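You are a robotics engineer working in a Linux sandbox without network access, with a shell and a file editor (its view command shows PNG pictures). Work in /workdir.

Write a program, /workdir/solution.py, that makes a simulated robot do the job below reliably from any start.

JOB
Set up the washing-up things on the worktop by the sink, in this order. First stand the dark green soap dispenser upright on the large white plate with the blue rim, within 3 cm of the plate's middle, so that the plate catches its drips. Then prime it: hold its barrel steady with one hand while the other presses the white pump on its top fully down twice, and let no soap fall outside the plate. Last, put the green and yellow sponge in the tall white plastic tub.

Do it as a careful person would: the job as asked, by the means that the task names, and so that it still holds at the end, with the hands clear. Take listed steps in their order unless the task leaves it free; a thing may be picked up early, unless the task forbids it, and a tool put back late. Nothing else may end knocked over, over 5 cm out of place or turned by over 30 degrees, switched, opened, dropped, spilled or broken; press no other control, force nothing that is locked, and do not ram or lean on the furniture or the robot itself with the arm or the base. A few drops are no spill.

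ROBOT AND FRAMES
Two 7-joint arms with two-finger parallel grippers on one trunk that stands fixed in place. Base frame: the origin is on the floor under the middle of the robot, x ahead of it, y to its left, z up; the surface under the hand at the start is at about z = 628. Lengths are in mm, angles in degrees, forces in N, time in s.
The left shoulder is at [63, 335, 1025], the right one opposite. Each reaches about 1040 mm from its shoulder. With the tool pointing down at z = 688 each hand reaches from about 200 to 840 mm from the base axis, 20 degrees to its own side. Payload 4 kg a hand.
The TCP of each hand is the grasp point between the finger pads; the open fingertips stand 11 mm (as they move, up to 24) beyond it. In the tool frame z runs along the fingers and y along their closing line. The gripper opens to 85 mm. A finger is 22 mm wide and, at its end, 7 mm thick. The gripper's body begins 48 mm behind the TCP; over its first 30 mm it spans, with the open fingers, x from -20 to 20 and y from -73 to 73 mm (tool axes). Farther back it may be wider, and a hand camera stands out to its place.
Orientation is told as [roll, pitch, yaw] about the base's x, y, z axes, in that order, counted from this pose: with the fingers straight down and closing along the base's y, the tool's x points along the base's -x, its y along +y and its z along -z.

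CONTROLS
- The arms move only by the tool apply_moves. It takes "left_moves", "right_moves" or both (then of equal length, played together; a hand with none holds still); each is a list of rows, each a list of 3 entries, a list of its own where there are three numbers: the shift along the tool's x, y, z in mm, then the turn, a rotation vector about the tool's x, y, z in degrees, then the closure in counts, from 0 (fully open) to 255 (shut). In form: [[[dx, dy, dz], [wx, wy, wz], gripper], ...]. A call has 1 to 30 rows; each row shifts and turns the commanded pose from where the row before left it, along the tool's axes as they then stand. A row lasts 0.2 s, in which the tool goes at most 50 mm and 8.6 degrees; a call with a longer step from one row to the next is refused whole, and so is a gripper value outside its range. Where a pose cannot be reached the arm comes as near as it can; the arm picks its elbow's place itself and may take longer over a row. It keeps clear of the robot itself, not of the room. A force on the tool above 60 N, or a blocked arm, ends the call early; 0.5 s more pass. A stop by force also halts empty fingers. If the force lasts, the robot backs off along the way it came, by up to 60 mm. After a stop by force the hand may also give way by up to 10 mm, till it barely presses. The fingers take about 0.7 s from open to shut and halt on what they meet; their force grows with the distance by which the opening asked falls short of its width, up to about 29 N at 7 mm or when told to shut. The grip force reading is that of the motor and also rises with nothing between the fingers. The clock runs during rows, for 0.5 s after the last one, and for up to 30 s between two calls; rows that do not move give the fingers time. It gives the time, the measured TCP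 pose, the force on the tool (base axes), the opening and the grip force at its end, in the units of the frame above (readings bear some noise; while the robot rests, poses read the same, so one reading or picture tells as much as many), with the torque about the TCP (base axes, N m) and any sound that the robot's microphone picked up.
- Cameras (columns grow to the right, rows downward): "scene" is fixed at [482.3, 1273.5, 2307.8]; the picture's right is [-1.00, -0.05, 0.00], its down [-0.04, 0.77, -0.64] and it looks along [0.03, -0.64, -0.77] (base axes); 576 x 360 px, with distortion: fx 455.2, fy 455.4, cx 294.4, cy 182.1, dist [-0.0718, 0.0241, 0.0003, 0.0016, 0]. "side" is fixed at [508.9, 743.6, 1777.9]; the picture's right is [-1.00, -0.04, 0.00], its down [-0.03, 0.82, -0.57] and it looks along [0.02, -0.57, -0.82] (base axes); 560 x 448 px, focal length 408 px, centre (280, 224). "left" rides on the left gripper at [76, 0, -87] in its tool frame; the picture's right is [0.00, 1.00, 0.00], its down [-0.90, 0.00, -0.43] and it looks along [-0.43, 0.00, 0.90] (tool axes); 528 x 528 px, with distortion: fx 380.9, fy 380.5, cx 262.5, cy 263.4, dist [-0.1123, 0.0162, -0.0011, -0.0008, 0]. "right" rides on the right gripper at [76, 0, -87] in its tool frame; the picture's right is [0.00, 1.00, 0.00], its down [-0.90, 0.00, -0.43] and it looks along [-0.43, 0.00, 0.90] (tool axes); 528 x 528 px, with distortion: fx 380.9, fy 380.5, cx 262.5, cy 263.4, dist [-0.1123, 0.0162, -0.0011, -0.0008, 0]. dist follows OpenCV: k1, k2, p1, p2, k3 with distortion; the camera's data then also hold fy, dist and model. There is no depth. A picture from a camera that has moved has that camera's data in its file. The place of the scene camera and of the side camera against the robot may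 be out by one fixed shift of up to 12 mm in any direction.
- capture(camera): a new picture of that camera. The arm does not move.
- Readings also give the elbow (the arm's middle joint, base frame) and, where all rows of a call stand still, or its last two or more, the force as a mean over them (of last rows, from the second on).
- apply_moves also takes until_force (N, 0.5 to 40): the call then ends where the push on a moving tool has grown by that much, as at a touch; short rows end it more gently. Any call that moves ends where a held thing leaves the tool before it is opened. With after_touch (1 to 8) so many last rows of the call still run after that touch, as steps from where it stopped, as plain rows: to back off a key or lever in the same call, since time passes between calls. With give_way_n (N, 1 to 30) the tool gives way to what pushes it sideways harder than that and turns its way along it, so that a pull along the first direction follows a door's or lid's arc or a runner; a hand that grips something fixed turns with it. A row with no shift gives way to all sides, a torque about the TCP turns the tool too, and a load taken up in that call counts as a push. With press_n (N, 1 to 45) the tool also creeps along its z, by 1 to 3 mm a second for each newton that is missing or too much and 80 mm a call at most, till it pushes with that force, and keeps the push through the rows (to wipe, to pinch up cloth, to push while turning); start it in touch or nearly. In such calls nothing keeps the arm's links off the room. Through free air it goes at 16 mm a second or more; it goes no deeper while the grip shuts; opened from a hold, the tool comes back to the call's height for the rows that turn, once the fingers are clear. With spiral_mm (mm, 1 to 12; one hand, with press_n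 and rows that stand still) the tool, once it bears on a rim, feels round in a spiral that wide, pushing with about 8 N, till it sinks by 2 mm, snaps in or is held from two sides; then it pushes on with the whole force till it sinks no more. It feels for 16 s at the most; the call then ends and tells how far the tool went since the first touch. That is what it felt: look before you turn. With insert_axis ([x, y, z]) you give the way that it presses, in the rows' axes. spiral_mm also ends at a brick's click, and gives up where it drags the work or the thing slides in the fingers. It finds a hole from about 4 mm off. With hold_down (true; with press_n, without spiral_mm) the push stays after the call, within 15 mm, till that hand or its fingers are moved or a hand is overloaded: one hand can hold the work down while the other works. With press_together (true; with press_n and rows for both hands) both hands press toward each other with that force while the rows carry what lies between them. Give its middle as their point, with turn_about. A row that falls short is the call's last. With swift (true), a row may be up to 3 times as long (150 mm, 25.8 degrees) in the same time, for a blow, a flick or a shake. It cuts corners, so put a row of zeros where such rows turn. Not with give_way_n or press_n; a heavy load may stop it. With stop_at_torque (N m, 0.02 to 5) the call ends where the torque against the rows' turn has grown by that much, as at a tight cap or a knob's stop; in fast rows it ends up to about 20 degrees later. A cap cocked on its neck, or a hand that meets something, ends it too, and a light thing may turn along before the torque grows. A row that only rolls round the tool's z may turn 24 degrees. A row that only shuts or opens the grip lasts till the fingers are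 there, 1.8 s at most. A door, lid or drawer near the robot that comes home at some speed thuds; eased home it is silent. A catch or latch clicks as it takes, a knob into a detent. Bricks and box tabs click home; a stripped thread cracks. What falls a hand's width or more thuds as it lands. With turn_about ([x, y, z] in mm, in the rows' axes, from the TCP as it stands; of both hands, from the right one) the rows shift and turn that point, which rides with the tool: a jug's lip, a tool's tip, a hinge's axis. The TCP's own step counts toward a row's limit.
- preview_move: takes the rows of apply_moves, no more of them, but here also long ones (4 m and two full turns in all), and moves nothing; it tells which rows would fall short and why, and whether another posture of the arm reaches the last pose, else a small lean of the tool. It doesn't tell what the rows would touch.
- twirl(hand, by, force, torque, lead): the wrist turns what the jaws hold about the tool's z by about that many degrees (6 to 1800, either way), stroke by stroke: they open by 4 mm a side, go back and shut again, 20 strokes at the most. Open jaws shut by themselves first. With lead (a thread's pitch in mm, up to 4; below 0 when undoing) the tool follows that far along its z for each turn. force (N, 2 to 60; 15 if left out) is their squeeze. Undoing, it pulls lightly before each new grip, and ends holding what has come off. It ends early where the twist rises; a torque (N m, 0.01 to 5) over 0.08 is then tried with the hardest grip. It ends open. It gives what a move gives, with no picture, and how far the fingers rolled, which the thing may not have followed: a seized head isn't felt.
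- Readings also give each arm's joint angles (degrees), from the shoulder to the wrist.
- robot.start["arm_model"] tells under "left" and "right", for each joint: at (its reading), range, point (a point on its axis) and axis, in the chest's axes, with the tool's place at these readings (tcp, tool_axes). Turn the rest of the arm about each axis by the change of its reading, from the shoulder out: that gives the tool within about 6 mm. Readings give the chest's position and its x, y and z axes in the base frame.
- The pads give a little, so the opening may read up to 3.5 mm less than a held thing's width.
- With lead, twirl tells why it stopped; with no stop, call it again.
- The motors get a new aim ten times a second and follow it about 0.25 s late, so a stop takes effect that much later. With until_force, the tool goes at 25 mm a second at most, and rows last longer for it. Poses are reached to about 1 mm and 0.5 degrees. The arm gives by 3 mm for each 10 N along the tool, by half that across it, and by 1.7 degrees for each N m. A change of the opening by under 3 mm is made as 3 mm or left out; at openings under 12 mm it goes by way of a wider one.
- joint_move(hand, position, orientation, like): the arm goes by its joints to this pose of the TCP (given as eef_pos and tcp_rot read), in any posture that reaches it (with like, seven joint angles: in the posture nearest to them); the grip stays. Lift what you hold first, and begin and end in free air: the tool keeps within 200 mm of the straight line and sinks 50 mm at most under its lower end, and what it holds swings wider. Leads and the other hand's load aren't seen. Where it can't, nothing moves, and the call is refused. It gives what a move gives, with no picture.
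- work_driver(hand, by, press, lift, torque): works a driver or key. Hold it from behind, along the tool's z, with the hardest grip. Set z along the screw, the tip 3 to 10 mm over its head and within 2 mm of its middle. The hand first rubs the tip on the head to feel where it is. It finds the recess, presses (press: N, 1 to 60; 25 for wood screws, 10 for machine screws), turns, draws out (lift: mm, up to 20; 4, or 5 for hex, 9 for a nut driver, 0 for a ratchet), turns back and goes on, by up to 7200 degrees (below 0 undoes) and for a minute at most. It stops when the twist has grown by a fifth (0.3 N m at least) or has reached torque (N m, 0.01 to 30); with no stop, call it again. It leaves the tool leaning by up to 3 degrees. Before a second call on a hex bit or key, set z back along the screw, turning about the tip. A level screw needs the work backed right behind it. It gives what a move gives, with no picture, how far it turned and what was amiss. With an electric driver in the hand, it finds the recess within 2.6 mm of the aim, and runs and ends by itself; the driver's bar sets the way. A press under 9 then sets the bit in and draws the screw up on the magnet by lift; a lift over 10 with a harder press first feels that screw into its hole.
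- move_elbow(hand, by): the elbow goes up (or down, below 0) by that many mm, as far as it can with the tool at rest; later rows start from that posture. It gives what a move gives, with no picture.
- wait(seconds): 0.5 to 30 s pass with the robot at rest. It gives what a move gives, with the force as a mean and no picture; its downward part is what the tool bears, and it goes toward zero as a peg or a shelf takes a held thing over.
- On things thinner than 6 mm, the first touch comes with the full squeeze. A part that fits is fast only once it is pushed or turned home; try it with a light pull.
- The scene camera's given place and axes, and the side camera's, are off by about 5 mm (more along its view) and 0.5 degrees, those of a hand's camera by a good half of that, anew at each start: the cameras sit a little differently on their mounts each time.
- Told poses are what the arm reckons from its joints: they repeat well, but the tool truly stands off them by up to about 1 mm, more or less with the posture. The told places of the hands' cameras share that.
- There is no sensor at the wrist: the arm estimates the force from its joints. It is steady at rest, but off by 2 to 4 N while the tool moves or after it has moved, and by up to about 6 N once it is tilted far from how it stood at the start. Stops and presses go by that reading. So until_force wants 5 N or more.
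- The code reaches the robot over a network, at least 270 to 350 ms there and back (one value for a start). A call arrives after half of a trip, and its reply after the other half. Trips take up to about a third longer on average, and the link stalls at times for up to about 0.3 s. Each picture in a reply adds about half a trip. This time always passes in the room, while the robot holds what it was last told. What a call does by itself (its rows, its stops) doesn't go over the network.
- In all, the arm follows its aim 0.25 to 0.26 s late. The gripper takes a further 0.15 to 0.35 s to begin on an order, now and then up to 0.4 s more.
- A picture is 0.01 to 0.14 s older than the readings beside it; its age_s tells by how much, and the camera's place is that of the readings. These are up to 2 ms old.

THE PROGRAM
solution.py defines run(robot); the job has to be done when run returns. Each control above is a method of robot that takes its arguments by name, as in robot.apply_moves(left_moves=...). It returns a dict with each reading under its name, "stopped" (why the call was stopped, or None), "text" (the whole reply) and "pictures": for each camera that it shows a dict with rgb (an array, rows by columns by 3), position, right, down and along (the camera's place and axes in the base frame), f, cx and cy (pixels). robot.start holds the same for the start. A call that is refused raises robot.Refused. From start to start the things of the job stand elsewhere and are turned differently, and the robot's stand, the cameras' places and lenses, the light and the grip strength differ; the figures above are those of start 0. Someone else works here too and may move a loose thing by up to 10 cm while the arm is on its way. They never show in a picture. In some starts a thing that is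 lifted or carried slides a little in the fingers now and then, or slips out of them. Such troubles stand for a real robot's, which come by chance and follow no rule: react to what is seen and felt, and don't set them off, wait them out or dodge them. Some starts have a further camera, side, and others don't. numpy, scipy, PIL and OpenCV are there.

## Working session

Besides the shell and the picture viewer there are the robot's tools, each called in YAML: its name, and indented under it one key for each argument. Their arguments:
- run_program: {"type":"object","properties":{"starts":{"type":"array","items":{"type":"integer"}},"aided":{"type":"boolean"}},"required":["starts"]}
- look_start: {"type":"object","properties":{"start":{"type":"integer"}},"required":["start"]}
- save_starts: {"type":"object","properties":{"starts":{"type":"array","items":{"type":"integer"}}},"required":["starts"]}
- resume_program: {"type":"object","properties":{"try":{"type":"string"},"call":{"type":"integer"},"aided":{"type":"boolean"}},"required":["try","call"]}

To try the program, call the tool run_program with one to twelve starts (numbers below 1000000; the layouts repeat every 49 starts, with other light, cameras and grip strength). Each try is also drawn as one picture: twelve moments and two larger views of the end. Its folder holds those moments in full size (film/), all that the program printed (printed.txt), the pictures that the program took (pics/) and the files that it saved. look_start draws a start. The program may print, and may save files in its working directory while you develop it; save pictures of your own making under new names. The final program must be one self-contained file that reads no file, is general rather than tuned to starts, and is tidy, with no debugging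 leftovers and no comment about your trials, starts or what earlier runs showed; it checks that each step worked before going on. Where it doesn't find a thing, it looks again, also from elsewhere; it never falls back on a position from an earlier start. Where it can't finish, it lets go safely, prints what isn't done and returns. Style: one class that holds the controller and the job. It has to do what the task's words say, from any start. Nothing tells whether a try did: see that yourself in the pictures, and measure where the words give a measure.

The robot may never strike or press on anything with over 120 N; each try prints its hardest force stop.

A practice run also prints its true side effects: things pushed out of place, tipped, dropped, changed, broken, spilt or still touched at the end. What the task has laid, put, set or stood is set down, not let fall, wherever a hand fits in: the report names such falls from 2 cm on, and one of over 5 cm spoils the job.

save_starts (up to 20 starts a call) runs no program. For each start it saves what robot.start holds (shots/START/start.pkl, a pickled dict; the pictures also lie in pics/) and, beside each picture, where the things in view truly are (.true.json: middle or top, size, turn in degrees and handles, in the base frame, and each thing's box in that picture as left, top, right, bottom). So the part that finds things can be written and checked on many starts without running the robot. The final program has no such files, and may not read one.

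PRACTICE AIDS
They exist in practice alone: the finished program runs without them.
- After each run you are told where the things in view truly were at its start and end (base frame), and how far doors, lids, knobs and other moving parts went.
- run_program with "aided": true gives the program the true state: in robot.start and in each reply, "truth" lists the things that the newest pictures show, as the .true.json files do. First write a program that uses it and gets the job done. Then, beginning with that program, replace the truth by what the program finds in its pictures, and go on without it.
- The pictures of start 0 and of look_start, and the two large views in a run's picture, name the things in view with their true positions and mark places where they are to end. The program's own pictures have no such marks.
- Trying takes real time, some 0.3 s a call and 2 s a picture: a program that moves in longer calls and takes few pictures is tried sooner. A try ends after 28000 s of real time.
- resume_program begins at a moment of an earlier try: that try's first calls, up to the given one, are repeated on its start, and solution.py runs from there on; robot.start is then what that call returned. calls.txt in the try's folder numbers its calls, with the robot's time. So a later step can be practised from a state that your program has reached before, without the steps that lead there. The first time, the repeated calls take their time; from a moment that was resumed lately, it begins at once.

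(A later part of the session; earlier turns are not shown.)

run_program:
  starts: [1034,1035,1036,1037,1038,1039,1040,1041,1042,1043,1044,1045]

```text
start 1034: the program ran to its end; ended at 292 s after 133 calls; force stops 0; side effects: none; picture: runs/030_start1034/film.png
truly, at the start (base frame, mm): dish soap dispenser middle [838.0, -295.0, 875.0], turned 170.0 degrees; dinner plate middle [570.0, 435.0, 824.0], turned -90.0 degrees; soap pump middle [840.0, -286.0, 965.0], slid to -0.0 (shut 0.0, open 14.0); sponge middle [377.0, 441.0, 826.0]; white tub middle [793.0, 351.0, 875.0], turned 38.0 degrees; muddy lime middle [420.0, 235.0, 828.0], turned -90.0 degrees; muddy lime middle [470.0, 295.0, 829.0], turned -90.0 degrees; tall glass middle [700.0, 204.0, 868.0], turned -90.0 degrees; bag of chayote middle [795.0, 30.0, 1234.0], turned -90.0 degrees; sink tap spout middle [742.0, -412.0, 1154.0], turned to 0.0 degrees (shut 0.0, open 60.0)
truly, at the end (base frame, mm): dish soap dispenser middle [570.0, 438.0, 879.0], turned -132.0 degrees; dinner plate middle [570.0, 435.0, 824.0], turned -90.0 degrees; soap pump middle [563.0, 444.0, 969.0], slid to -0.0 (shut 0.0, open 14.0); sponge middle [792.0, 352.0, 861.0]; white tub middle [793.0, 351.0, 875.0], turned 38.0 degrees; muddy lime middle [470.0, 295.0, 829.0], turned -90.0 degrees; muddy lime middle [420.0, 235.0, 828.0], turned -90.0 degrees; dish brush middle [400.0, 660.0, 830.0], turned -85.0 degrees; tall glass middle [700.0, 204.0, 868.0], turned -90.0 degrees; sink tap spout middle [742.0, -412.0, 1154.0], turned to 0.0 degrees (shut 0.0, open 60.0); opened fish sauce bottle cap middle [770.0, 760.0, 1004.0], turned -90.0 degrees
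truly, parts that move: soap pump slides from 0 (shut) to 14 (open) mm: -0 at the start, -0 to 14 on the way, -0 at the end; sink tap spout turns from 0 (shut) to 60 (open) degrees: 0 at the start, 0 to 0 on the way, 0 at the end; sink tap lever turns from 0 (shut) to 40 (open) degrees: -0 at the start, -0 to -0 on the way, -0 at the end; top window-side drawer slides from 0 (shut) to 360 (open) mm: -0 at the start, -0 to -0 on the way, -0 at the end; left window handle turns from 0 (shut) to 90 (open) degrees: 0 at the start, 0 to 0 on the way, 0 at the end; middle window handle turns from 0 (shut) to 90 (open) degrees: 0 at the start, 0 to 0 on the way, 0 at the end
Stroke 1: the pump went down by 13.5 mm, to its stop.
Stroke 2: the pump went down by 13.9 mm, to its stop.
Done: the primed dispenser stands 4 mm from the plate's middle, and the sponge is in the tub.

start 1035: the program ran to its end; ended at 383 s after 168 calls; force stops 0; side effects: none; picture: runs/030_start1035/film.png
truly, at the start (base frame, mm): dish soap dispenser middle [758.0, -137.0, 875.0], turned -12.0 degrees; dinner plate middle [640.0, 394.0, 824.0], turned 43.0 degrees; soap pump middle [756.0, -146.0, 965.0], slid to -0.0 (shut 0.0, open 14.0); sponge middle [355.0, 311.0, 826.0]; white tub middle [755.0, 121.0, 875.0], turned -90.0 degrees; muddy lime middle [420.0, 201.0, 829.0], turned -90.0 degrees; muddy lime middle [370.0, 141.0, 828.0], turned -90.0 degrees; sink tap spout middle [692.0, -562.0, 1154.0], turned to 0.0 degrees (shut 0.0, open 60.0); dish brush middle [350.0, 510.0, 830.0], turned -85.0 degrees; tall glass middle [650.0, 110.0, 868.0], turned -90.0 degrees
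truly, at the end (base frame, mm): dish soap dispenser middle [635.0, 395.0, 879.0], turned 124.0 degrees; dinner plate middle [640.0, 394.0, 824.0], turned 43.0 degrees; soap pump middle [642.0, 400.0, 969.0], slid to -0.0 (shut 0.0, open 14.0); sponge middle [756.0, 123.0, 861.0]; white tub middle [755.0, 121.0, 875.0], turned -90.0 degrees; opened fish sauce bottle cap middle [720.0, 610.0, 1004.0], turned -90.0 degrees; opened fish sauce bottle middle [720.0, 610.0, 910.0], turned -90.0 degrees; tall glass middle [650.0, 110.0, 868.0], turned -90.0 degrees; dish brush middle [350.0, 510.0, 830.0], turned -85.0 degrees; muddy lime middle [420.0, 201.0, 829.0], turned -90.0 degrees; bag of lemons middle [744.0, -298.0, 1236.0], turned -90.0 degrees; mung bean jar lid middle [710.0, 730.0, 915.0], turned -90.0 degrees; sink tap spout middle [692.0, -562.0, 1154.0], turned to 0.0 degrees (shut 0.0, open 60.0)
truly, parts that move: soap pump slides from 0 (shut) to 14 (open) mm: -0 at the start, -0 to 14 on the way, -0 at the end; sink tap spout turns from 0 (shut) to 60 (open) degrees: 0 at the start, 0 to 0 on the way, 0 at the end; sink tap lever turns from 0 (shut) to 40 (open) degrees: -0 at the start, -0 to -0 on the way, -0 at the end; tomato ketchup bottle flip lid turns from 0 (shut) to 150 (open) degrees: -0 at the start, -0 to -0 on the way, -0 at the end; top window-side drawer slides from 0 (shut) to 360 (open) mm: -0 at the start, -0 to -0 on the way, -0 at the end
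Setback: the dispenser has slid in the fingers and needs a new grip.
Stroke 1: the pump went down by 13.8 mm, to its stop.
Stroke 2: the pump went down by 13.6 mm, to its stop.
Done: the primed dispenser stands 5 mm from the plate's middle, and the sponge is in the tub.

start 1036: the program ran to its end; ended at 347 s after 152 calls; force stops 0; side effects: none; picture: runs/030_start1036/film.png
truly, at the start (base frame, mm): dish soap dispenser middle [815.0, -145.0, 875.0], turned 16.0 degrees; dinner plate middle [617.0, 351.0, 824.0], turned 75.0 degrees; soap pump middle [818.0, -154.0, 965.0], slid to -0.0 (shut 0.0, open 14.0); sponge middle [358.0, 148.0, 826.0]; white tub middle [805.0, 18.0, 875.0], turned 112.0 degrees; bag of chayote middle [795.0, -120.0, 1234.0], turned -90.0 degrees; muddy lime middle [393.0, 0.0, 828.0], turned -90.0 degrees; muddy lime middle [443.0, 60.0, 829.0], turned -90.0 degrees; bag of lemons middle [794.0, -298.0, 1236.0], turned -90.0 degrees; tall glass middle [673.0, -31.0, 868.0], turned -90.0 degrees
truly, at the end (base frame, mm): dish soap dispenser middle [615.0, 348.0, 879.0], turned 85.0 degrees; dinner plate middle [617.0, 351.0, 824.0], turned 76.0 degrees; soap pump middle [624.0, 347.0, 969.0], slid to -0.0 (shut 0.0, open 14.0); sponge middle [808.0, 13.0, 861.0]; white tub middle [805.0, 18.0, 875.0], turned 112.0 degrees; opened fish sauce bottle cap middle [770.0, 610.0, 1004.0], turned -90.0 degrees; dish brush middle [400.0, 510.0, 830.0], turned -85.0 degrees; opened fish sauce bottle middle [770.0, 610.0, 910.0], turned -90.0 degrees; muddy lime middle [443.0, 60.0, 829.0], turned -90.0 degrees
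truly, parts that move: soap pump slides from 0 (shut) to 14 (open) mm: -0 at the start, -0 to 14 on the way, -0 at the end; sink tap spout turns from 0 (shut) to 60 (open) degrees: 0 at the start, 0 to 0 on the way, 0 at the end; sink tap lever turns from 0 (shut) to 40 (open) degrees: -0 at the start, -0 to -0 on the way, -0 at the end; top window-side drawer slides from 0 (shut) to 360 (open) mm: -0 at the start, -0 to -0 on the way, -0 at the end
Stroke 1: the pump went down by 14.4 mm, to its stop.
Stroke 2: the pump went down by 14.4 mm, to its stop.
Done: the primed dispenser stands 3 mm from the plate's middle, and the sponge is in the tub.

start 1037: the program ran to its end; ended at 421 s after 203 calls; force stops 0; side effects: none; picture: runs/030_start1037/film.png
truly, at the start (base frame, mm): dish soap dispenser middle [767.0, -201.0, 875.0], turned 83.0 degrees; dinner plate middle [529.0, 426.0, 824.0], turned -74.0 degrees; soap pump middle [776.0, -202.0, 965.0], slid to -0.0 (shut 0.0, open 14.0); sponge middle [534.0, 125.0, 826.0]; white tub middle [760.0, 151.0, 875.0], turned 90.0 degrees; muddy lime middle [420.0, 120.0, 829.0], turned -90.0 degrees; muddy lime middle [370.0, 60.0, 828.0], turned -90.0 degrees; tall glass middle [650.0, 29.0, 868.0], turned -90.0 degrees; bag of chayote middle [745.0, -120.0, 1234.0], turned -90.0 degrees; bag of lemons middle [744.0, -298.0, 1236.0], turned -90.0 degrees; dish brush middle [350.0, 510.0, 830.0], turned -85.0 degrees
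truly, at the end (base frame, mm): dish soap dispenser middle [524.0, 425.0, 879.0], turned 142.0 degrees; dinner plate middle [529.0, 426.0, 824.0], turned -74.0 degrees; soap pump middle [530.0, 433.0, 969.0], slid to -0.0 (shut 0.0, open 14.0); sponge middle [761.0, 152.0, 861.0]; white tub middle [760.0, 151.0, 875.0], turned 90.0 degrees; opened fish sauce bottle cap middle [720.0, 610.0, 1004.0], turned -90.0 degrees; dish brush middle [350.0, 510.0, 830.0], turned -85.0 degrees; opened fish sauce bottle middle [720.0, 610.0, 910.0], turned -90.0 degrees; bag of lemons middle [744.0, -298.0, 1236.0], turned -90.0 degrees; sink tap spout middle [692.0, -562.0, 1154.0], turned to 0.0 degrees (shut 0.0, open 60.0); muddy lime middle [420.0, 120.0, 829.0], turned -90.0 degrees
truly, parts that move: soap pump slides from 0 (shut) to 14 (open) mm: -0 at the start, -0 to 14 on the way, -0 at the end; sink tap spout turns from 0 (shut) to 60 (open) degrees: 0 at the start, 0 to 0 on the way, 0 at the end; sink tap lever turns from 0 (shut) to 40 (open) degrees: -0 at the start, -0 to -0 on the way, -0 at the end; top window-side drawer slides from 0 (shut) to 360 (open) mm: -0 at the start, -0 to -0 on the way, -0 at the end
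Setback: the dispenser does not stand in the plate's middle.
Stroke 1: the pump went down by 13.5 mm, to its stop.
Stroke 2: the pump went down by 13.8 mm, to its stop.
Setback: the sponge is no longer where it was.
Setback: the dispenser does not stand in the plate's middle.
Done: the primed dispenser stands 4 mm from the plate's middle, and the sponge is in the tub.

start 1038: the program ran to its end; ended at 299 s after 131 calls; force stops 0; side effects: none; picture: runs/030_start1038/film.png
truly, at the start (base frame, mm): dish soap dispenser middle [810.0, -211.0, 875.0], turned 69.0 degrees; dinner plate middle [685.0, 349.0, 824.0], turned -125.0 degrees; soap pump middle [819.0, -215.0, 965.0], slid to -0.0 (shut 0.0, open 14.0); sponge middle [339.0, 244.0, 826.0]; white tub middle [742.0, -62.0, 875.0], turned -16.0 degrees; muddy lime middle [470.0, 184.0, 829.0], turned -90.0 degrees; muddy lime middle [420.0, 124.0, 828.0], turned -90.0 degrees; dish brush middle [400.0, 460.0, 830.0], turned -85.0 degrees; tall glass middle [700.0, 93.0, 868.0], turned -90.0 degrees; sink tap spout middle [742.0, -612.0, 1154.0], turned to 0.0 degrees (shut 0.0, open 60.0)
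truly, at the end (base frame, mm): dish soap dispenser middle [683.0, 346.0, 879.0], turned 78.0 degrees; dinner plate middle [685.0, 349.0, 824.0], turned -125.0 degrees; soap pump middle [692.0, 344.0, 969.0], slid to -0.0 (shut 0.0, open 14.0); sponge middle [743.0, -66.0, 861.0]; white tub middle [742.0, -62.0, 875.0], turned -16.0 degrees; opened fish sauce bottle cap middle [770.0, 560.0, 1004.0], turned -90.0 degrees; opened fish sauce bottle middle [770.0, 560.0, 910.0], turned -90.0 degrees; tall glass middle [700.0, 93.0, 868.0], turned -90.0 degrees; muddy lime middle [470.0, 184.0, 829.0], turned -90.0 degrees; dish brush middle [400.0, 460.0, 830.0], turned -85.0 degrees; mung bean jar lid middle [760.0, 680.0, 915.0], turned -90.0 degrees; muddy lime middle [420.0, 124.0, 828.0], turned -90.0 degrees
truly, parts that move: soap pump slides from 0 (shut) to 14 (open) mm: -0 at the start, -0 to 14 on the way, -0 at the end; sink tap spout turns from 0 (shut) to 60 (open) degrees: 0 at the start, 0 to 0 on the way, 0 at the end; sink tap lever turns from 0 (shut) to 40 (open) degrees: -0 at the start, -0 to -0 on the way, -0 at the end; top window-side drawer slides from 0 (shut) to 360 (open) mm: -0 at the start, -0 to -0 on the way, -0 at the end; tomato ketchup bottle flip lid turns from 0 (shut) to 150 (open) degrees: -0 at the start, -0 to -0 on the way, -0 at the end
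Stroke 1: the pump went down by 14.9 mm, to its stop.
Stroke 2: the pump went down by 14.7 mm, to its stop.
Done: the primed dispenser stands 3 mm from the plate's middle, and the sponge is in the tub.

start 1039: the program ran to its end; ended at 346 s after 160 calls; force stops 0; side effects: none; picture: runs/030_start1039/film.png
truly, at the start (base frame, mm): dish soap dispenser middle [815.0, -260.0, 875.0], turned -90.0 degrees; dinner plate middle [588.0, 257.0, 824.0], turned 166.0 degrees; soap pump middle [806.0, -260.0, 965.0], slid to -0.0 (shut 0.0, open 14.0); sponge middle [373.0, 119.0, 826.0]; white tub middle [808.0, 153.0, 875.0], turned 71.0 degrees; muddy lime middle [470.0, 77.0, 829.0], turned -90.0 degrees; muddy lime middle [420.0, 17.0, 828.0], turned -90.0 degrees; tall glass middle [700.0, -14.0, 868.0], turned -90.0 degrees; dish brush middle [400.0, 460.0, 830.0], turned -85.0 degrees; sink tap spout middle [742.0, -612.0, 1154.0], turned to 0.0 degrees (shut 0.0, open 60.0)
truly, at the end (base frame, mm): dish soap dispenser middle [587.0, 258.0, 879.0], turned 153.0 degrees; dinner plate middle [588.0, 257.0, 824.0], turned 166.0 degrees; soap pump middle [591.0, 267.0, 969.0], slid to -0.0 (shut 0.0, open 14.0); sponge middle [818.0, 151.0, 861.0]; white tub middle [808.0, 153.0, 875.0], turned 71.0 degrees; muddy lime middle [470.0, 77.0, 829.0], turned -90.0 degrees; dish brush middle [400.0, 460.0, 830.0], turned -85.0 degrees; opened fish sauce bottle cap middle [770.0, 560.0, 1004.0], turned -90.0 degrees; muddy lime middle [420.0, 17.0, 828.0], turned -90.0 degrees; tall glass middle [700.0, -14.0, 868.0], turned -90.0 degrees
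truly, parts that move: soap pump slides from 0 (shut) to 14 (open) mm: -0 at the start, -0 to 14 on the way, -0 at the end; sink tap spout turns from 0 (shut) to 60 (open) degrees: 0 at the start, 0 to 0 on the way, 0 at the end; sink tap lever turns from 0 (shut) to 40 (open) degrees: -0 at the start, -0 to -0 on the way, -0 at the end; top window-side drawer slides from 0 (shut) to 360 (open) mm: -0 at the start, -0 to -0 on the way, -0 at the end
Setback: the dispenser is no longer where it was.
Stroke 1: the pump went down by 14.3 mm, to its stop.
Stroke 2: the pump went down by 14.4 mm, to its stop.
Done: the primed dispenser stands 3 mm from the plate's middle, and the sponge is in the tub.

start 1040: the program ran to its end; ended at 334 s after 151 calls; force stops 0; side effects: none; picture: runs/030_start1040/film.png
truly, at the start (base frame, mm): dish soap dispenser middle [755.0, -201.0, 875.0], turned -120.0 degrees; dinner plate middle [547.0, 276.0, 824.0], turned 14.0 degrees; soap pump middle [747.0, -196.0, 965.0], slid to -0.0 (shut 0.0, open 14.0); sponge middle [310.0, 241.0, 826.0]; white tub middle [578.0, 55.0, 875.0], turned -170.0 degrees; muddy lime middle [383.0, 10.0, 829.0], turned -90.0 degrees; dish brush middle [350.0, 460.0, 830.0], turned -85.0 degrees; sink tap spout middle [692.0, -612.0, 1154.0], turned to 0.0 degrees (shut 0.0, open 60.0); muddy lime middle [333.0, -50.0, 828.0], turned -90.0 degrees
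truly, at the end (base frame, mm): dish soap dispenser middle [547.0, 281.0, 879.0], turned 156.0 degrees; dinner plate middle [547.0, 276.0, 824.0], turned 14.0 degrees; soap pump middle [551.0, 290.0, 969.0], slid to -0.0 (shut 0.0, open 14.0); sponge middle [579.0, 54.0, 861.0]; white tub middle [578.0, 55.0, 875.0], turned -170.0 degrees; dish brush middle [350.0, 460.0, 830.0], turned -85.0 degrees; opened fish sauce bottle cap middle [720.0, 560.0, 1004.0], turned -90.0 degrees; muddy lime middle [333.0, -50.0, 828.0], turned -90.0 degrees; bag of lemons middle [744.0, -348.0, 1236.0], turned -90.0 degrees; muddy lime middle [383.0, 10.0, 829.0], turned -90.0 degrees; opened fish sauce bottle middle [720.0, 560.0, 910.0], turned -90.0 degrees; bag of chayote middle [745.0, -170.0, 1234.0], turned -90.0 degrees
truly, parts that move: soap pump slides from 0 (shut) to 14 (open) mm: -0 at the start, -0 to 14 on the way, -0 at the end; sink tap spout turns from 0 (shut) to 60 (open) degrees: 0 at the start, 0 to 0 on the way, 0 at the end; sink tap lever turns from 0 (shut) to 40 (open) degrees: -0 at the start, -0 to -0 on the way, -0 at the end; top window-side drawer slides from 0 (shut) to 360 (open) mm: -0 at the start, -0 to -0 on the way, -0 at the end
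Stroke 1: the pump went down by 15.1 mm, to its stop.
Stroke 2: the pump went down by 15.2 mm, to its stop.
Done: the primed dispenser stands 5 mm from the plate's middle, and the sponge is in the tub.

start 1041: the program ran to its end; ended at 282 s after 130 calls; force stops 0; side effects: none; picture: runs/030_start1041/film.png
truly, at the start (base frame, mm): dish soap dispenser middle [827.0, -139.0, 875.0], turned 142.0 degrees; dinner plate middle [595.0, 449.0, 824.0], turned -2.0 degrees; soap pump middle [833.0, -132.0, 965.0], slid to -0.0 (shut 0.0, open 14.0); sponge middle [562.0, 206.0, 826.0]; white tub middle [805.0, 174.0, 875.0], turned -90.0 degrees; muddy lime middle [420.0, 194.0, 828.0], turned -90.0 degrees; muddy lime middle [470.0, 254.0, 829.0], turned -90.0 degrees; dish brush middle [400.0, 510.0, 830.0], turned -85.0 degrees; sink tap spout middle [742.0, -562.0, 1154.0], turned to 0.0 degrees (shut 0.0, open 60.0); tall glass middle [700.0, 163.0, 868.0], turned -90.0 degrees
truly, at the end (base frame, mm): dish soap dispenser middle [597.0, 452.0, 879.0], turned 172.0 degrees; dinner plate middle [595.0, 449.0, 824.0], turned -2.0 degrees; soap pump middle [599.0, 461.0, 969.0], slid to -0.0 (shut 0.0, open 14.0); sponge middle [811.0, 172.0, 861.0]; white tub middle [805.0, 174.0, 875.0], turned -90.0 degrees; opened fish sauce bottle cap middle [770.0, 610.0, 1004.0], turned -90.0 degrees; dish brush middle [400.0, 510.0, 830.0], turned -85.0 degrees; muddy lime middle [470.0, 254.0, 829.0], turned -90.0 degrees; opened fish sauce bottle middle [770.0, 610.0, 910.0], turned -90.0 degrees; muddy lime middle [420.0, 194.0, 828.0], turned -90.0 degrees; mung bean jar lid middle [760.0, 730.0, 915.0], turned -90.0 degrees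; tall glass middle [700.0, 163.0, 868.0], turned -90.0 degrees
truly, parts that move: soap pump slides from 0 (shut) to 14 (open) mm: -0 at the start, -0 to 14 on the way, -0 at the end; sink tap spout turns from 0 (shut) to 60 (open) degrees: 0 at the start, 0 to 0 on the way, 0 at the end; sink tap lever turns from 0 (shut) to 40 (open) degrees: -0 at the start, -0 to -0 on the way, -0 at the end; tomato ketchup bottle flip lid turns from 0 (shut) to 150 (open) degrees: -0 at the start, -0 to -0 on the way, -0 at the end
Stroke 1: the pump went down by 13.5 mm, to its stop.
Stroke 2: the pump went down by 14.4 mm, to its stop.
Done: the primed dispenser stands 4 mm from the plate's middle, and the sponge is in the tub.

start 1042: the program ran to its end; ended at 332 s after 146 calls; force stops 0; side effects: none; picture: runs/030_start1042/film.png
truly, at the start (base frame, mm): dish soap dispenser middle [762.0, -157.0, 875.0], turned -113.0 degrees; dinner plate middle [627.0, 384.0, 824.0], turned 85.0 degrees; soap pump middle [753.0, -154.0, 965.0], slid to -0.0 (shut 0.0, open 14.0); sponge middle [376.0, 242.0, 826.0]; white tub middle [755.0, 92.0, 875.0], turned -90.0 degrees; muddy lime middle [420.0, 172.0, 829.0], turned -90.0 degrees; muddy lime middle [370.0, 112.0, 828.0], turned -90.0 degrees; sink tap spout middle [692.0, -562.0, 1154.0], turned to 0.0 degrees (shut 0.0, open 60.0); tall glass middle [650.0, 81.0, 868.0], turned -90.0 degrees; dish brush middle [350.0, 510.0, 830.0], turned -85.0 degrees
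truly, at the end (base frame, mm): dish soap dispenser middle [624.0, 383.0, 879.0], turned 157.0 degrees; dinner plate middle [627.0, 384.0, 824.0], turned 85.0 degrees; soap pump middle [627.0, 392.0, 969.0], slid to -0.0 (shut 0.0, open 14.0); sponge middle [753.0, 92.0, 862.0]; white tub middle [755.0, 92.0, 875.0], turned -90.0 degrees; opened fish sauce bottle cap middle [720.0, 610.0, 1004.0], turned -90.0 degrees; opened fish sauce bottle middle [720.0, 610.0, 910.0], turned -90.0 degrees; dish brush middle [350.0, 510.0, 830.0], turned -85.0 degrees; muddy lime middle [420.0, 172.0, 829.0], turned -90.0 degrees; bag of lemons middle [744.0, -298.0, 1236.0], turned -90.0 degrees; tall glass middle [650.0, 81.0, 868.0], turned -90.0 degrees; sink tap spout middle [692.0, -562.0, 1154.0], turned to 0.0 degrees (shut 0.0, open 60.0); mung bean jar lid middle [710.0, 730.0, 915.0], turned -90.0 degrees
truly, parts that move: soap pump slides from 0 (shut) to 14 (open) mm: -0 at the start, -0 to 14 on the way, -0 at the end; sink tap spout turns from 0 (shut) to 60 (open) degrees: 0 at the start, 0 to 0 on the way, 0 at the end; sink tap lever turns from 0 (shut) to 40 (open) degrees: -0 at the start, -0 to -0 on the way, -0 at the end; top window-side drawer slides from 0 (shut) to 360 (open) mm: -0 at the start, -0 to -0 on the way, -0 at the end
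Stroke 1: the pump went down by 13.7 mm, to its stop.
Stroke 2: the pump went down by 13.7 mm, to its stop.
Done: the primed dispenser stands 3 mm from the plate's middle, and the sponge is in the tub.

start 1043: the program ran to its end; ended at 304 s after 138 calls; force stops 0; side effects: none; picture: runs/030_start1043/film.png
truly, at the start (base frame, mm): dish soap dispenser middle [767.0, -156.0, 875.0], turned 30.0 degrees; dinner plate middle [519.0, 390.0, 824.0], turned -179.0 degrees; soap pump middle [772.0, -164.0, 965.0], slid to -0.0 (shut 0.0, open 14.0); sponge middle [295.0, 255.0, 826.0]; white tub middle [726.0, 217.0, 875.0], turned 169.0 degrees; muddy lime middle [420.0, 173.0, 829.0], turned -90.0 degrees; muddy lime middle [370.0, 113.0, 828.0], turned -90.0 degrees; sink tap spout middle [692.0, -562.0, 1154.0], turned to 0.0 degrees (shut 0.0, open 60.0); tall glass middle [650.0, 82.0, 868.0], turned -90.0 degrees; dish brush middle [350.0, 510.0, 830.0], turned -85.0 degrees
truly, at the end (base frame, mm): dish soap dispenser middle [522.0, 390.0, 879.0], turned 85.0 degrees; dinner plate middle [519.0, 390.0, 824.0], turned -179.0 degrees; soap pump middle [531.0, 389.0, 969.0], slid to -0.0 (shut 0.0, open 14.0); sponge middle [727.0, 219.0, 861.0]; white tub middle [726.0, 217.0, 875.0], turned 169.0 degrees; dish brush middle [350.0, 510.0, 830.0], turned -85.0 degrees; opened fish sauce bottle cap middle [720.0, 610.0, 1004.0], turned -90.0 degrees; muddy lime middle [420.0, 173.0, 829.0], turned -90.0 degrees; bag of lemons middle [744.0, -298.0, 1236.0], turned -90.0 degrees; opened fish sauce bottle middle [720.0, 610.0, 910.0], turned -90.0 degrees; sink tap spout middle [692.0, -562.0, 1154.0], turned to 0.0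 degrees (shut 0.0, open 60.0); muddy lime middle [370.0, 113.0, 828.0], turned -90.0 degrees
truly, parts that move: soap pump slides from 0 (shut) to 14 (open) mm: -0 at the start, -0 to 14 on the way, -0 at the end; sink tap spout turns from 0 (shut) to 60 (open) degrees: 0 at the start, 0 to 0 on the way, 0 at the end; sink tap lever turns from 0 (shut) to 40 (open) degrees: -0 at the start, -0 to -0 on the way, -0 at the end; top window-side drawer slides from 0 (shut) to 360 (open) mm: -0 at the start, -0 to -0 on the way, -0 at the end
Stroke 1: the pump went down by 14.5 mm, to its stop.
Stroke 2: the pump went down by 14.8 mm, to its stop.
Done: the primed dispenser stands 4 mm from the plate's middle, and the sponge is in the tub.

start 1044: the program ran to its end; ended at 342 s after 155 calls; force stops 0; side effects: none; picture: runs/030_start1044/film.png
truly, at the start (base frame, mm): dish soap dispenser middle [781.0, -231.0, 875.0], turned -28.0 degrees; dinner plate middle [717.0, 268.0, 824.0], turned 113.0 degrees; soap pump middle [777.0, -239.0, 965.0], slid to -0.0 (shut 0.0, open 14.0); sponge middle [307.0, 80.0, 826.0]; white tub middle [755.0, -28.0, 875.0], turned -90.0 degrees; muddy lime middle [420.0, 52.0, 829.0], turned -90.0 degrees; muddy lime middle [370.0, -8.0, 828.0], turned -90.0 degrees; sink tap spout middle [692.0, -612.0, 1154.0], turned to 0.0 degrees (shut 0.0, open 60.0); tall glass middle [650.0, -39.0, 868.0], turned -90.0 degrees
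truly, at the end (base frame, mm): dish soap dispenser middle [714.0, 271.0, 879.0], turned 119.0 degrees; dinner plate middle [717.0, 268.0, 824.0], turned 113.0 degrees; soap pump middle [722.0, 275.0, 969.0], slid to -0.0 (shut 0.0, open 14.0); sponge middle [753.0, -33.0, 861.0]; white tub middle [755.0, -29.0, 875.0], turned -90.0 degrees; opened fish sauce bottle cap middle [720.0, 560.0, 1004.0], turned -90.0 degrees; opened fish sauce bottle middle [720.0, 560.0, 910.0], turned -90.0 degrees; bag of lemons middle [744.0, -348.0, 1236.0], turned -90.0 degrees; tall glass middle [650.0, -39.0, 868.0], turned -90.0 degrees; bag of chayote middle [745.0, -170.0, 1234.0], turned -90.0 degrees; muddy lime middle [370.0, -8.0, 828.0], turned -90.0 degrees
truly, parts that move: soap pump slides from 0 (shut) to 14 (open) mm: -0 at the start, -0 to 14 on the way, -0 at the end; sink tap spout turns from 0 (shut) to 60 (open) degrees: 0 at the start, 0 to 0 on the way, 0 at the end; sink tap lever turns from 0 (shut) to 40 (open) degrees: -0 at the start, -0 to -0 on the way, -0 at the end; top window-side drawer slides from 0 (shut) to 360 (open) mm: -0 at the start, -0 to -0 on the way, -0 at the end
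Stroke 1: the pump went down by 13.4 mm, to its stop.
Stroke 2: the pump went down by 13.8 mm, to its stop.
Done: the primed dispenser stands 5 mm from the plate's middle, and the sponge is in the tub.

start 1045: the program ran to its end; ended at 293 s after 133 calls; force stops 0; side effects: none; picture: runs/030_start1045/film.png
truly, at the start (base frame, mm): dish soap dispenser middle [746.0, -139.0, 875.0], turned 83.0 degrees; dinner plate middle [675.0, 408.0, 824.0], turned 13.0 degrees; soap pump middle [755.0, -140.0, 965.0], slid to -0.0 (shut 0.0, open 14.0); sponge middle [302.0, 224.0, 826.0]; white tub middle [709.0, 185.0, 875.0], turned -3.0 degrees; muddy lime middle [420.0, 146.0, 829.0], turned -90.0 degrees; muddy lime middle [370.0, 86.0, 828.0], turned -90.0 degrees; sink tap spout middle [692.0, -512.0, 1154.0], turned to 0.0 degrees (shut 0.0, open 60.0); tall glass middle [650.0, 55.0, 868.0], turned -90.0 degrees; bag of chayote middle [745.0, -70.0, 1234.0], turned -90.0 degrees
truly, at the end (base frame, mm): dish soap dispenser middle [673.0, 410.0, 879.0], turned 113.0 degrees; dinner plate middle [675.0, 408.0, 824.0], turned 13.0 degrees; soap pump middle [682.0, 413.0, 969.0], slid to -0.0 (shut 0.0, open 14.0); sponge middle [710.0, 187.0, 861.0]; white tub middle [709.0, 185.0, 875.0], turned -3.0 degrees; opened fish sauce bottle cap middle [720.0, 660.0, 1004.0], turned -90.0 degrees; opened fish sauce bottle middle [720.0, 660.0, 910.0], turned -90.0 degrees; sink tap spout middle [692.0, -512.0, 1154.0], turned to 0.0 degrees (shut 0.0, open 60.0); bag of lemons middle [744.0, -248.0, 1236.0], turned -90.0 degrees; dish brush middle [350.0, 560.0, 830.0], turned -85.0 degrees; mung bean jar lid middle [710.0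, 780.0, 915.0], turned -90.0 degrees
truly, parts that move: soap pump slides from 0 (shut) to 14 (open) mm: -0 at the start, -0 to 14 on the way, -0 at the end; sink tap spout turns from 0 (shut) to 60 (open) degrees: 0 at the start, 0 to 0 on the way, 0 at the end; sink tap lever turns from 0 (shut) to 40 (open) degrees: -0 at the start, -0 to -0 on the way, -0 at the end; top window-side drawer slides from 0 (shut) to 360 (open) mm: -0 at the start, -0 to -0 on the way, -0 at the end
Stroke 1: the pump went down by 14.5 mm, to its stop.
Stroke 2: the pump went down by 14.7 mm, to its stop.
Done: the primed dispenser stands 2 mm from the plate's middle, and the sponge is in the tub.
```

```bash
cd /workdir; md5sum solution.py out/final_v2.py; ls runs/030_start1037/pics | grep png | tr '\n' ' '; echo; awk '{printf "%s:%s:%s ", $1,$2,substr($4,1,1)}' runs/030_start1037/calls.txt | cut -c1-2600
```

```text
f9e0719c357ca54bbaa94d216b01d460  solution.py
f9e0719c357ca54bbaa94d216b01d460  out/final_v2.py
000_left.png 000_right.png 000_scene.png 000_side.png 005_left.png 008_left.png 012_left.png 017_right.png 020_right.png 024_left.png 027_right.png 032_right.png 034_right.png 041_right.png 045_left.png 046_right.png 051_left.png 056_left.png 066_left.png 070_right.png 072_left.png 077_right.png 082_right.png 086_left.png 087_right.png 092_left.png 096_left.png 099_left.png 103_right.png 142_left.png 147_left.png 149_left.png 153_left.png 158_left.png 162_left.png 171_left.png 173_left.png 175_left.png 177_left.png 180_left.png 185_left.png 187_left.png 189_left.png 192_left.png 194_left.png 199_right.png 201_right.png 205_left.png 210_left.png 215_left.png 218_left.png 219_left.png 227_left.png 230_left.png 239_left.png 241_left.png 
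1:4.5:j 2:8.8:j 3:13.0:j 4:13.2:c 5:17.2:j 6:17.5:c 7:21.3:j 8:24.6:j 9:24.9:c 10:28.9:j 11:33.2:j 12:37.0:j 13:37.2:c 14:41.3:j 15:41.6:c 16:51.0:j 17:54.1:j 18:54.4:c 19:58.8:j 20:59.0:c 21:61.8:a 22:63.7:a 23:65.7:a 24:66.0:c 25:70.5:a 26:70.8:c 27:75.3:a 28:77.5:a 29:79.5:a 30:81.4:a 31:81.7:c 32:86.0:a 33:87.4:a 34:87.7:c 35:88.5:c 36:92.5:a 37:95.1:a 38:96.8:a 39:97.1:c 40:99.0:a 41:101.2:a 42:102.3:j 43:102.6:c 44:104.4:a 45:105.4:a 46:108.4:j 47:111.6:j 48:114.8:j 49:117.7:j 50:118.0:c 51:121.9:j 52:124.9:j 53:125.2:c 54:127.1:j 55:127.4:c 56:131.9:j 57:134.4:j 58:137.1:j 59:137.4:c 60:140.5:a 61:142.4:a 62:144.4:a 63:144.7:c 64:149.2:a 65:150.6:a 66:150.9:c 67:151.8:c 68:155.5:a 69:158.1:a 70:159.8:a 71:160.0:c 72:161.9:a 73:164.3:a 74:165.4:j 75:165.7:c 76:167.5:j 77:167.8:c 78:171.3:j 79:172.7:j 80:174.7:j 81:175.0:c 82:178.0:a 83:180.1:a 84:182.1:a 85:184.0:j 86:185.6:a 87:188.4:a 88:189.4:a 89:190.3:a 90:191.3:a 91:192.3:a 92:193.3:a 93:194.3:a 94:195.3:a 95:196.3:a 96:199.1:a 97:201.4:w 98:204.2:a 99:205.2:a 100:206.1:a 101:207.1:a 102:208.1:a 103:209.1:a 104:210.1:a 105:211.1:a 106:212.1:a 107:214.9:a 108:217.2:w 109:219.9:w 110:221.5:a 111:222.9:a 112:225.1:a 113:227.1:a 114:229.1:j 115:229.4:c 116:233.5:j 117:236.6:j 118:239.8:j 119:240.1:c 120:242.5:j 121:242.8:c 122:249.3:j 123:253.6:j 124:253.9:c 125:255.8:a 126:258.4:a 127:260.0:a 128:261.6:a 129:261.9:c 130:267.4:a 131:270.8:a 132:271.1:c 133:274.5:a 134:275.9:a 135:278.1:a 136:279.6:a 137:282.2:j 138:284.3:j 139:286.4:j 140:286.8:c 141:289.1:j 142:289.4:c 143:292.1:j 144:292.4:c 145:295.4:j 146:295.6:c 147:300.9:j 148:301.2:c 149:303.0:a 150:304.0:a 151:307.8:j 152:311.1:j 153:311.4:c 154:313.7:j 155:314.0:c 156:316.6:j 157:316.8:c 158:319.8:j 159:320.1:c 160:324.8:j 161:325.1:c 162:329.4:j 163:332.8:j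 164:336.2:j 165:336.5:c 166:339.6:j 167:339.9:c 168:344.2:j 169:346.9:j 170:349.7:j 171:350.0:c 172:356.1:j 173:359.0:j 174:361.3:j 175:361.6:c 176:363.9:a 177:366.3:a 178:367.9:a 179:369.4:a 180:369.7:c 181:375.4:a 182:375.7:c 183:376.4:c 184:379.5:a 185:382.3:a 186:384.9:a 187:386.3:a 188:390.1:a 189:392.1:a 190:395.1:j 191:395.4:c 192:399.3:j 193:399.6:c 194:401.3:a 195:402.3:a 196:405.4:j 197:408.8:j 198:412.2:j 199:415.6:j 200:418.6:j 201:418.9:c 202:420.7:j 203:421.0:c 
```

View /workdir/runs/030_start1037/film.png

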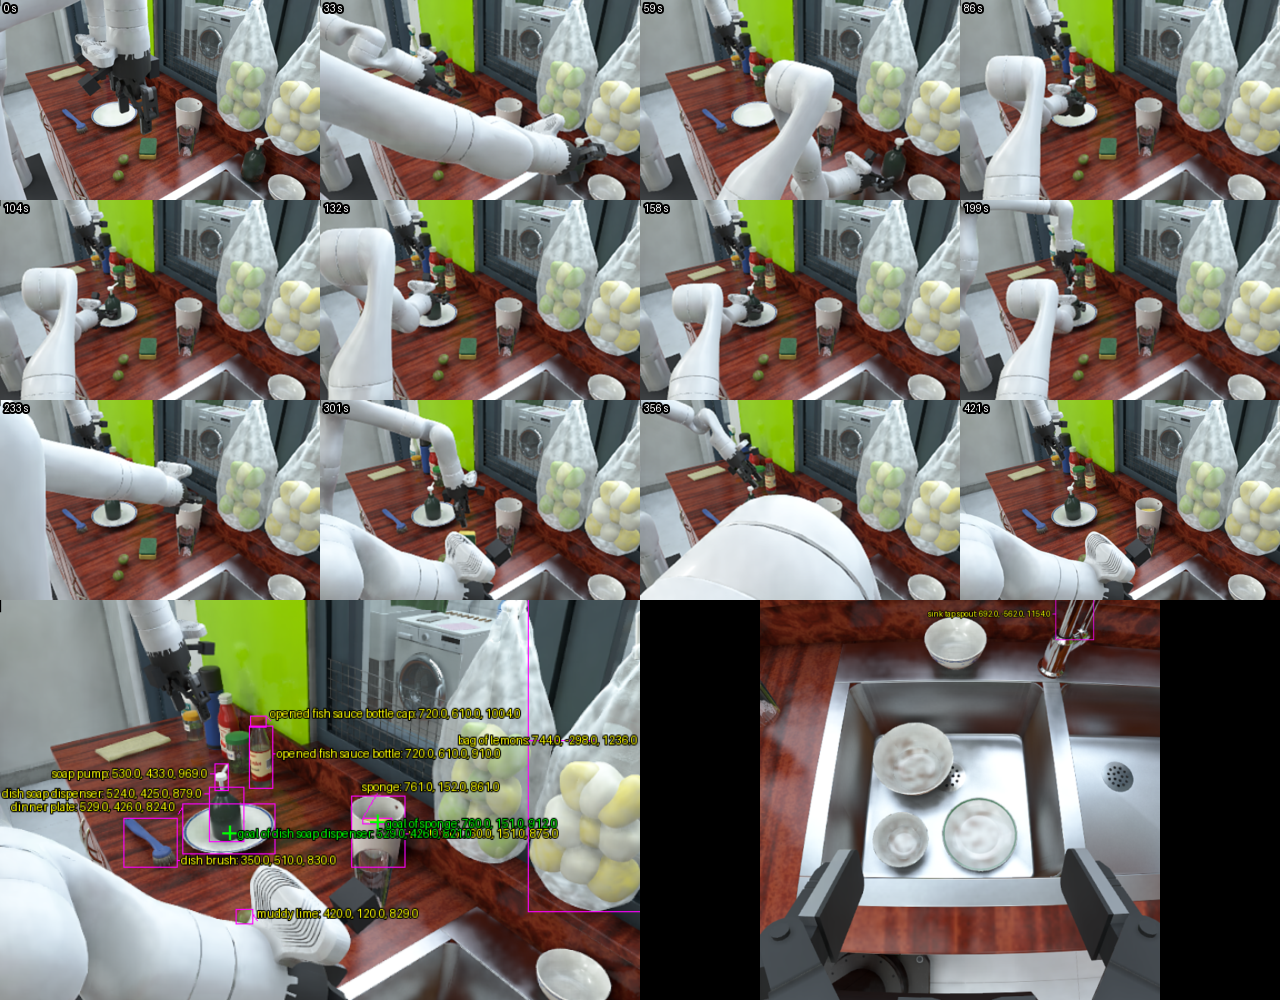

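```bash
cd /workdir && md5sum solution.py out/final_v2.py && wc -l solution.py && cat runs/030_start1037/printed.txt && ls runs/030_start1037/pics | head -80
```

```text
f9e0719c357ca54bbaa94d216b01d460  solution.py
f9e0719c357ca54bbaa94d216b01d460  out/final_v2.py
1509 solution.py
Setback: the dispenser does not stand in the plate's middle.
Stroke 1: the pump went down by 13.5 mm, to its stop.
Stroke 2: the pump went down by 13.8 mm, to its stop.
Setback: the sponge is no longer where it was.
Setback: the dispenser does not stand in the plate's middle.
Done: the primed dispenser stands 4 mm from the plate's middle, and the sponge is in the tub.
000_left.json
000_left.png
000_right.json
000_right.png
000_scene.json
000_scene.png
000_side.json
000_side.png
005_left.json
005_left.png
008_left.json
008_left.png
012_left.json
012_left.png
017_right.json
017_right.png
020_right.json
020_right.png
024_left.json
024_left.png
027_right.json
027_right.png
032_right.json
032_right.png
034_right.json
034_right.png
041_right.json
041_right.png
045_left.json
045_left.png
046_right.json
046_right.png
051_left.json
051_left.png
056_left.json
056_left.png
066_left.json
066_left.png
070_right.json
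070_right.png
072_left.json
072_left.png
077_right.json
077_right.png
082_right.json
082_right.png
086_left.json
086_left.png
087_right.json
087_right.png
092_left.json
092_left.png
096_left.json
096_left.png
099_left.json
099_left.png
103_right.json
103_right.png
142_left.json
142_left.png
147_left.json
147_left.png
149_left.json
149_left.png
153_left.json
153_left.png
158_left.json
158_left.png
162_left.json
162_left.png
171_left.json
171_left.png
173_left.json
173_left.png
175_left.json
175_left.png
177_left.json
177_left.png
180_left.json
180_left.png
```

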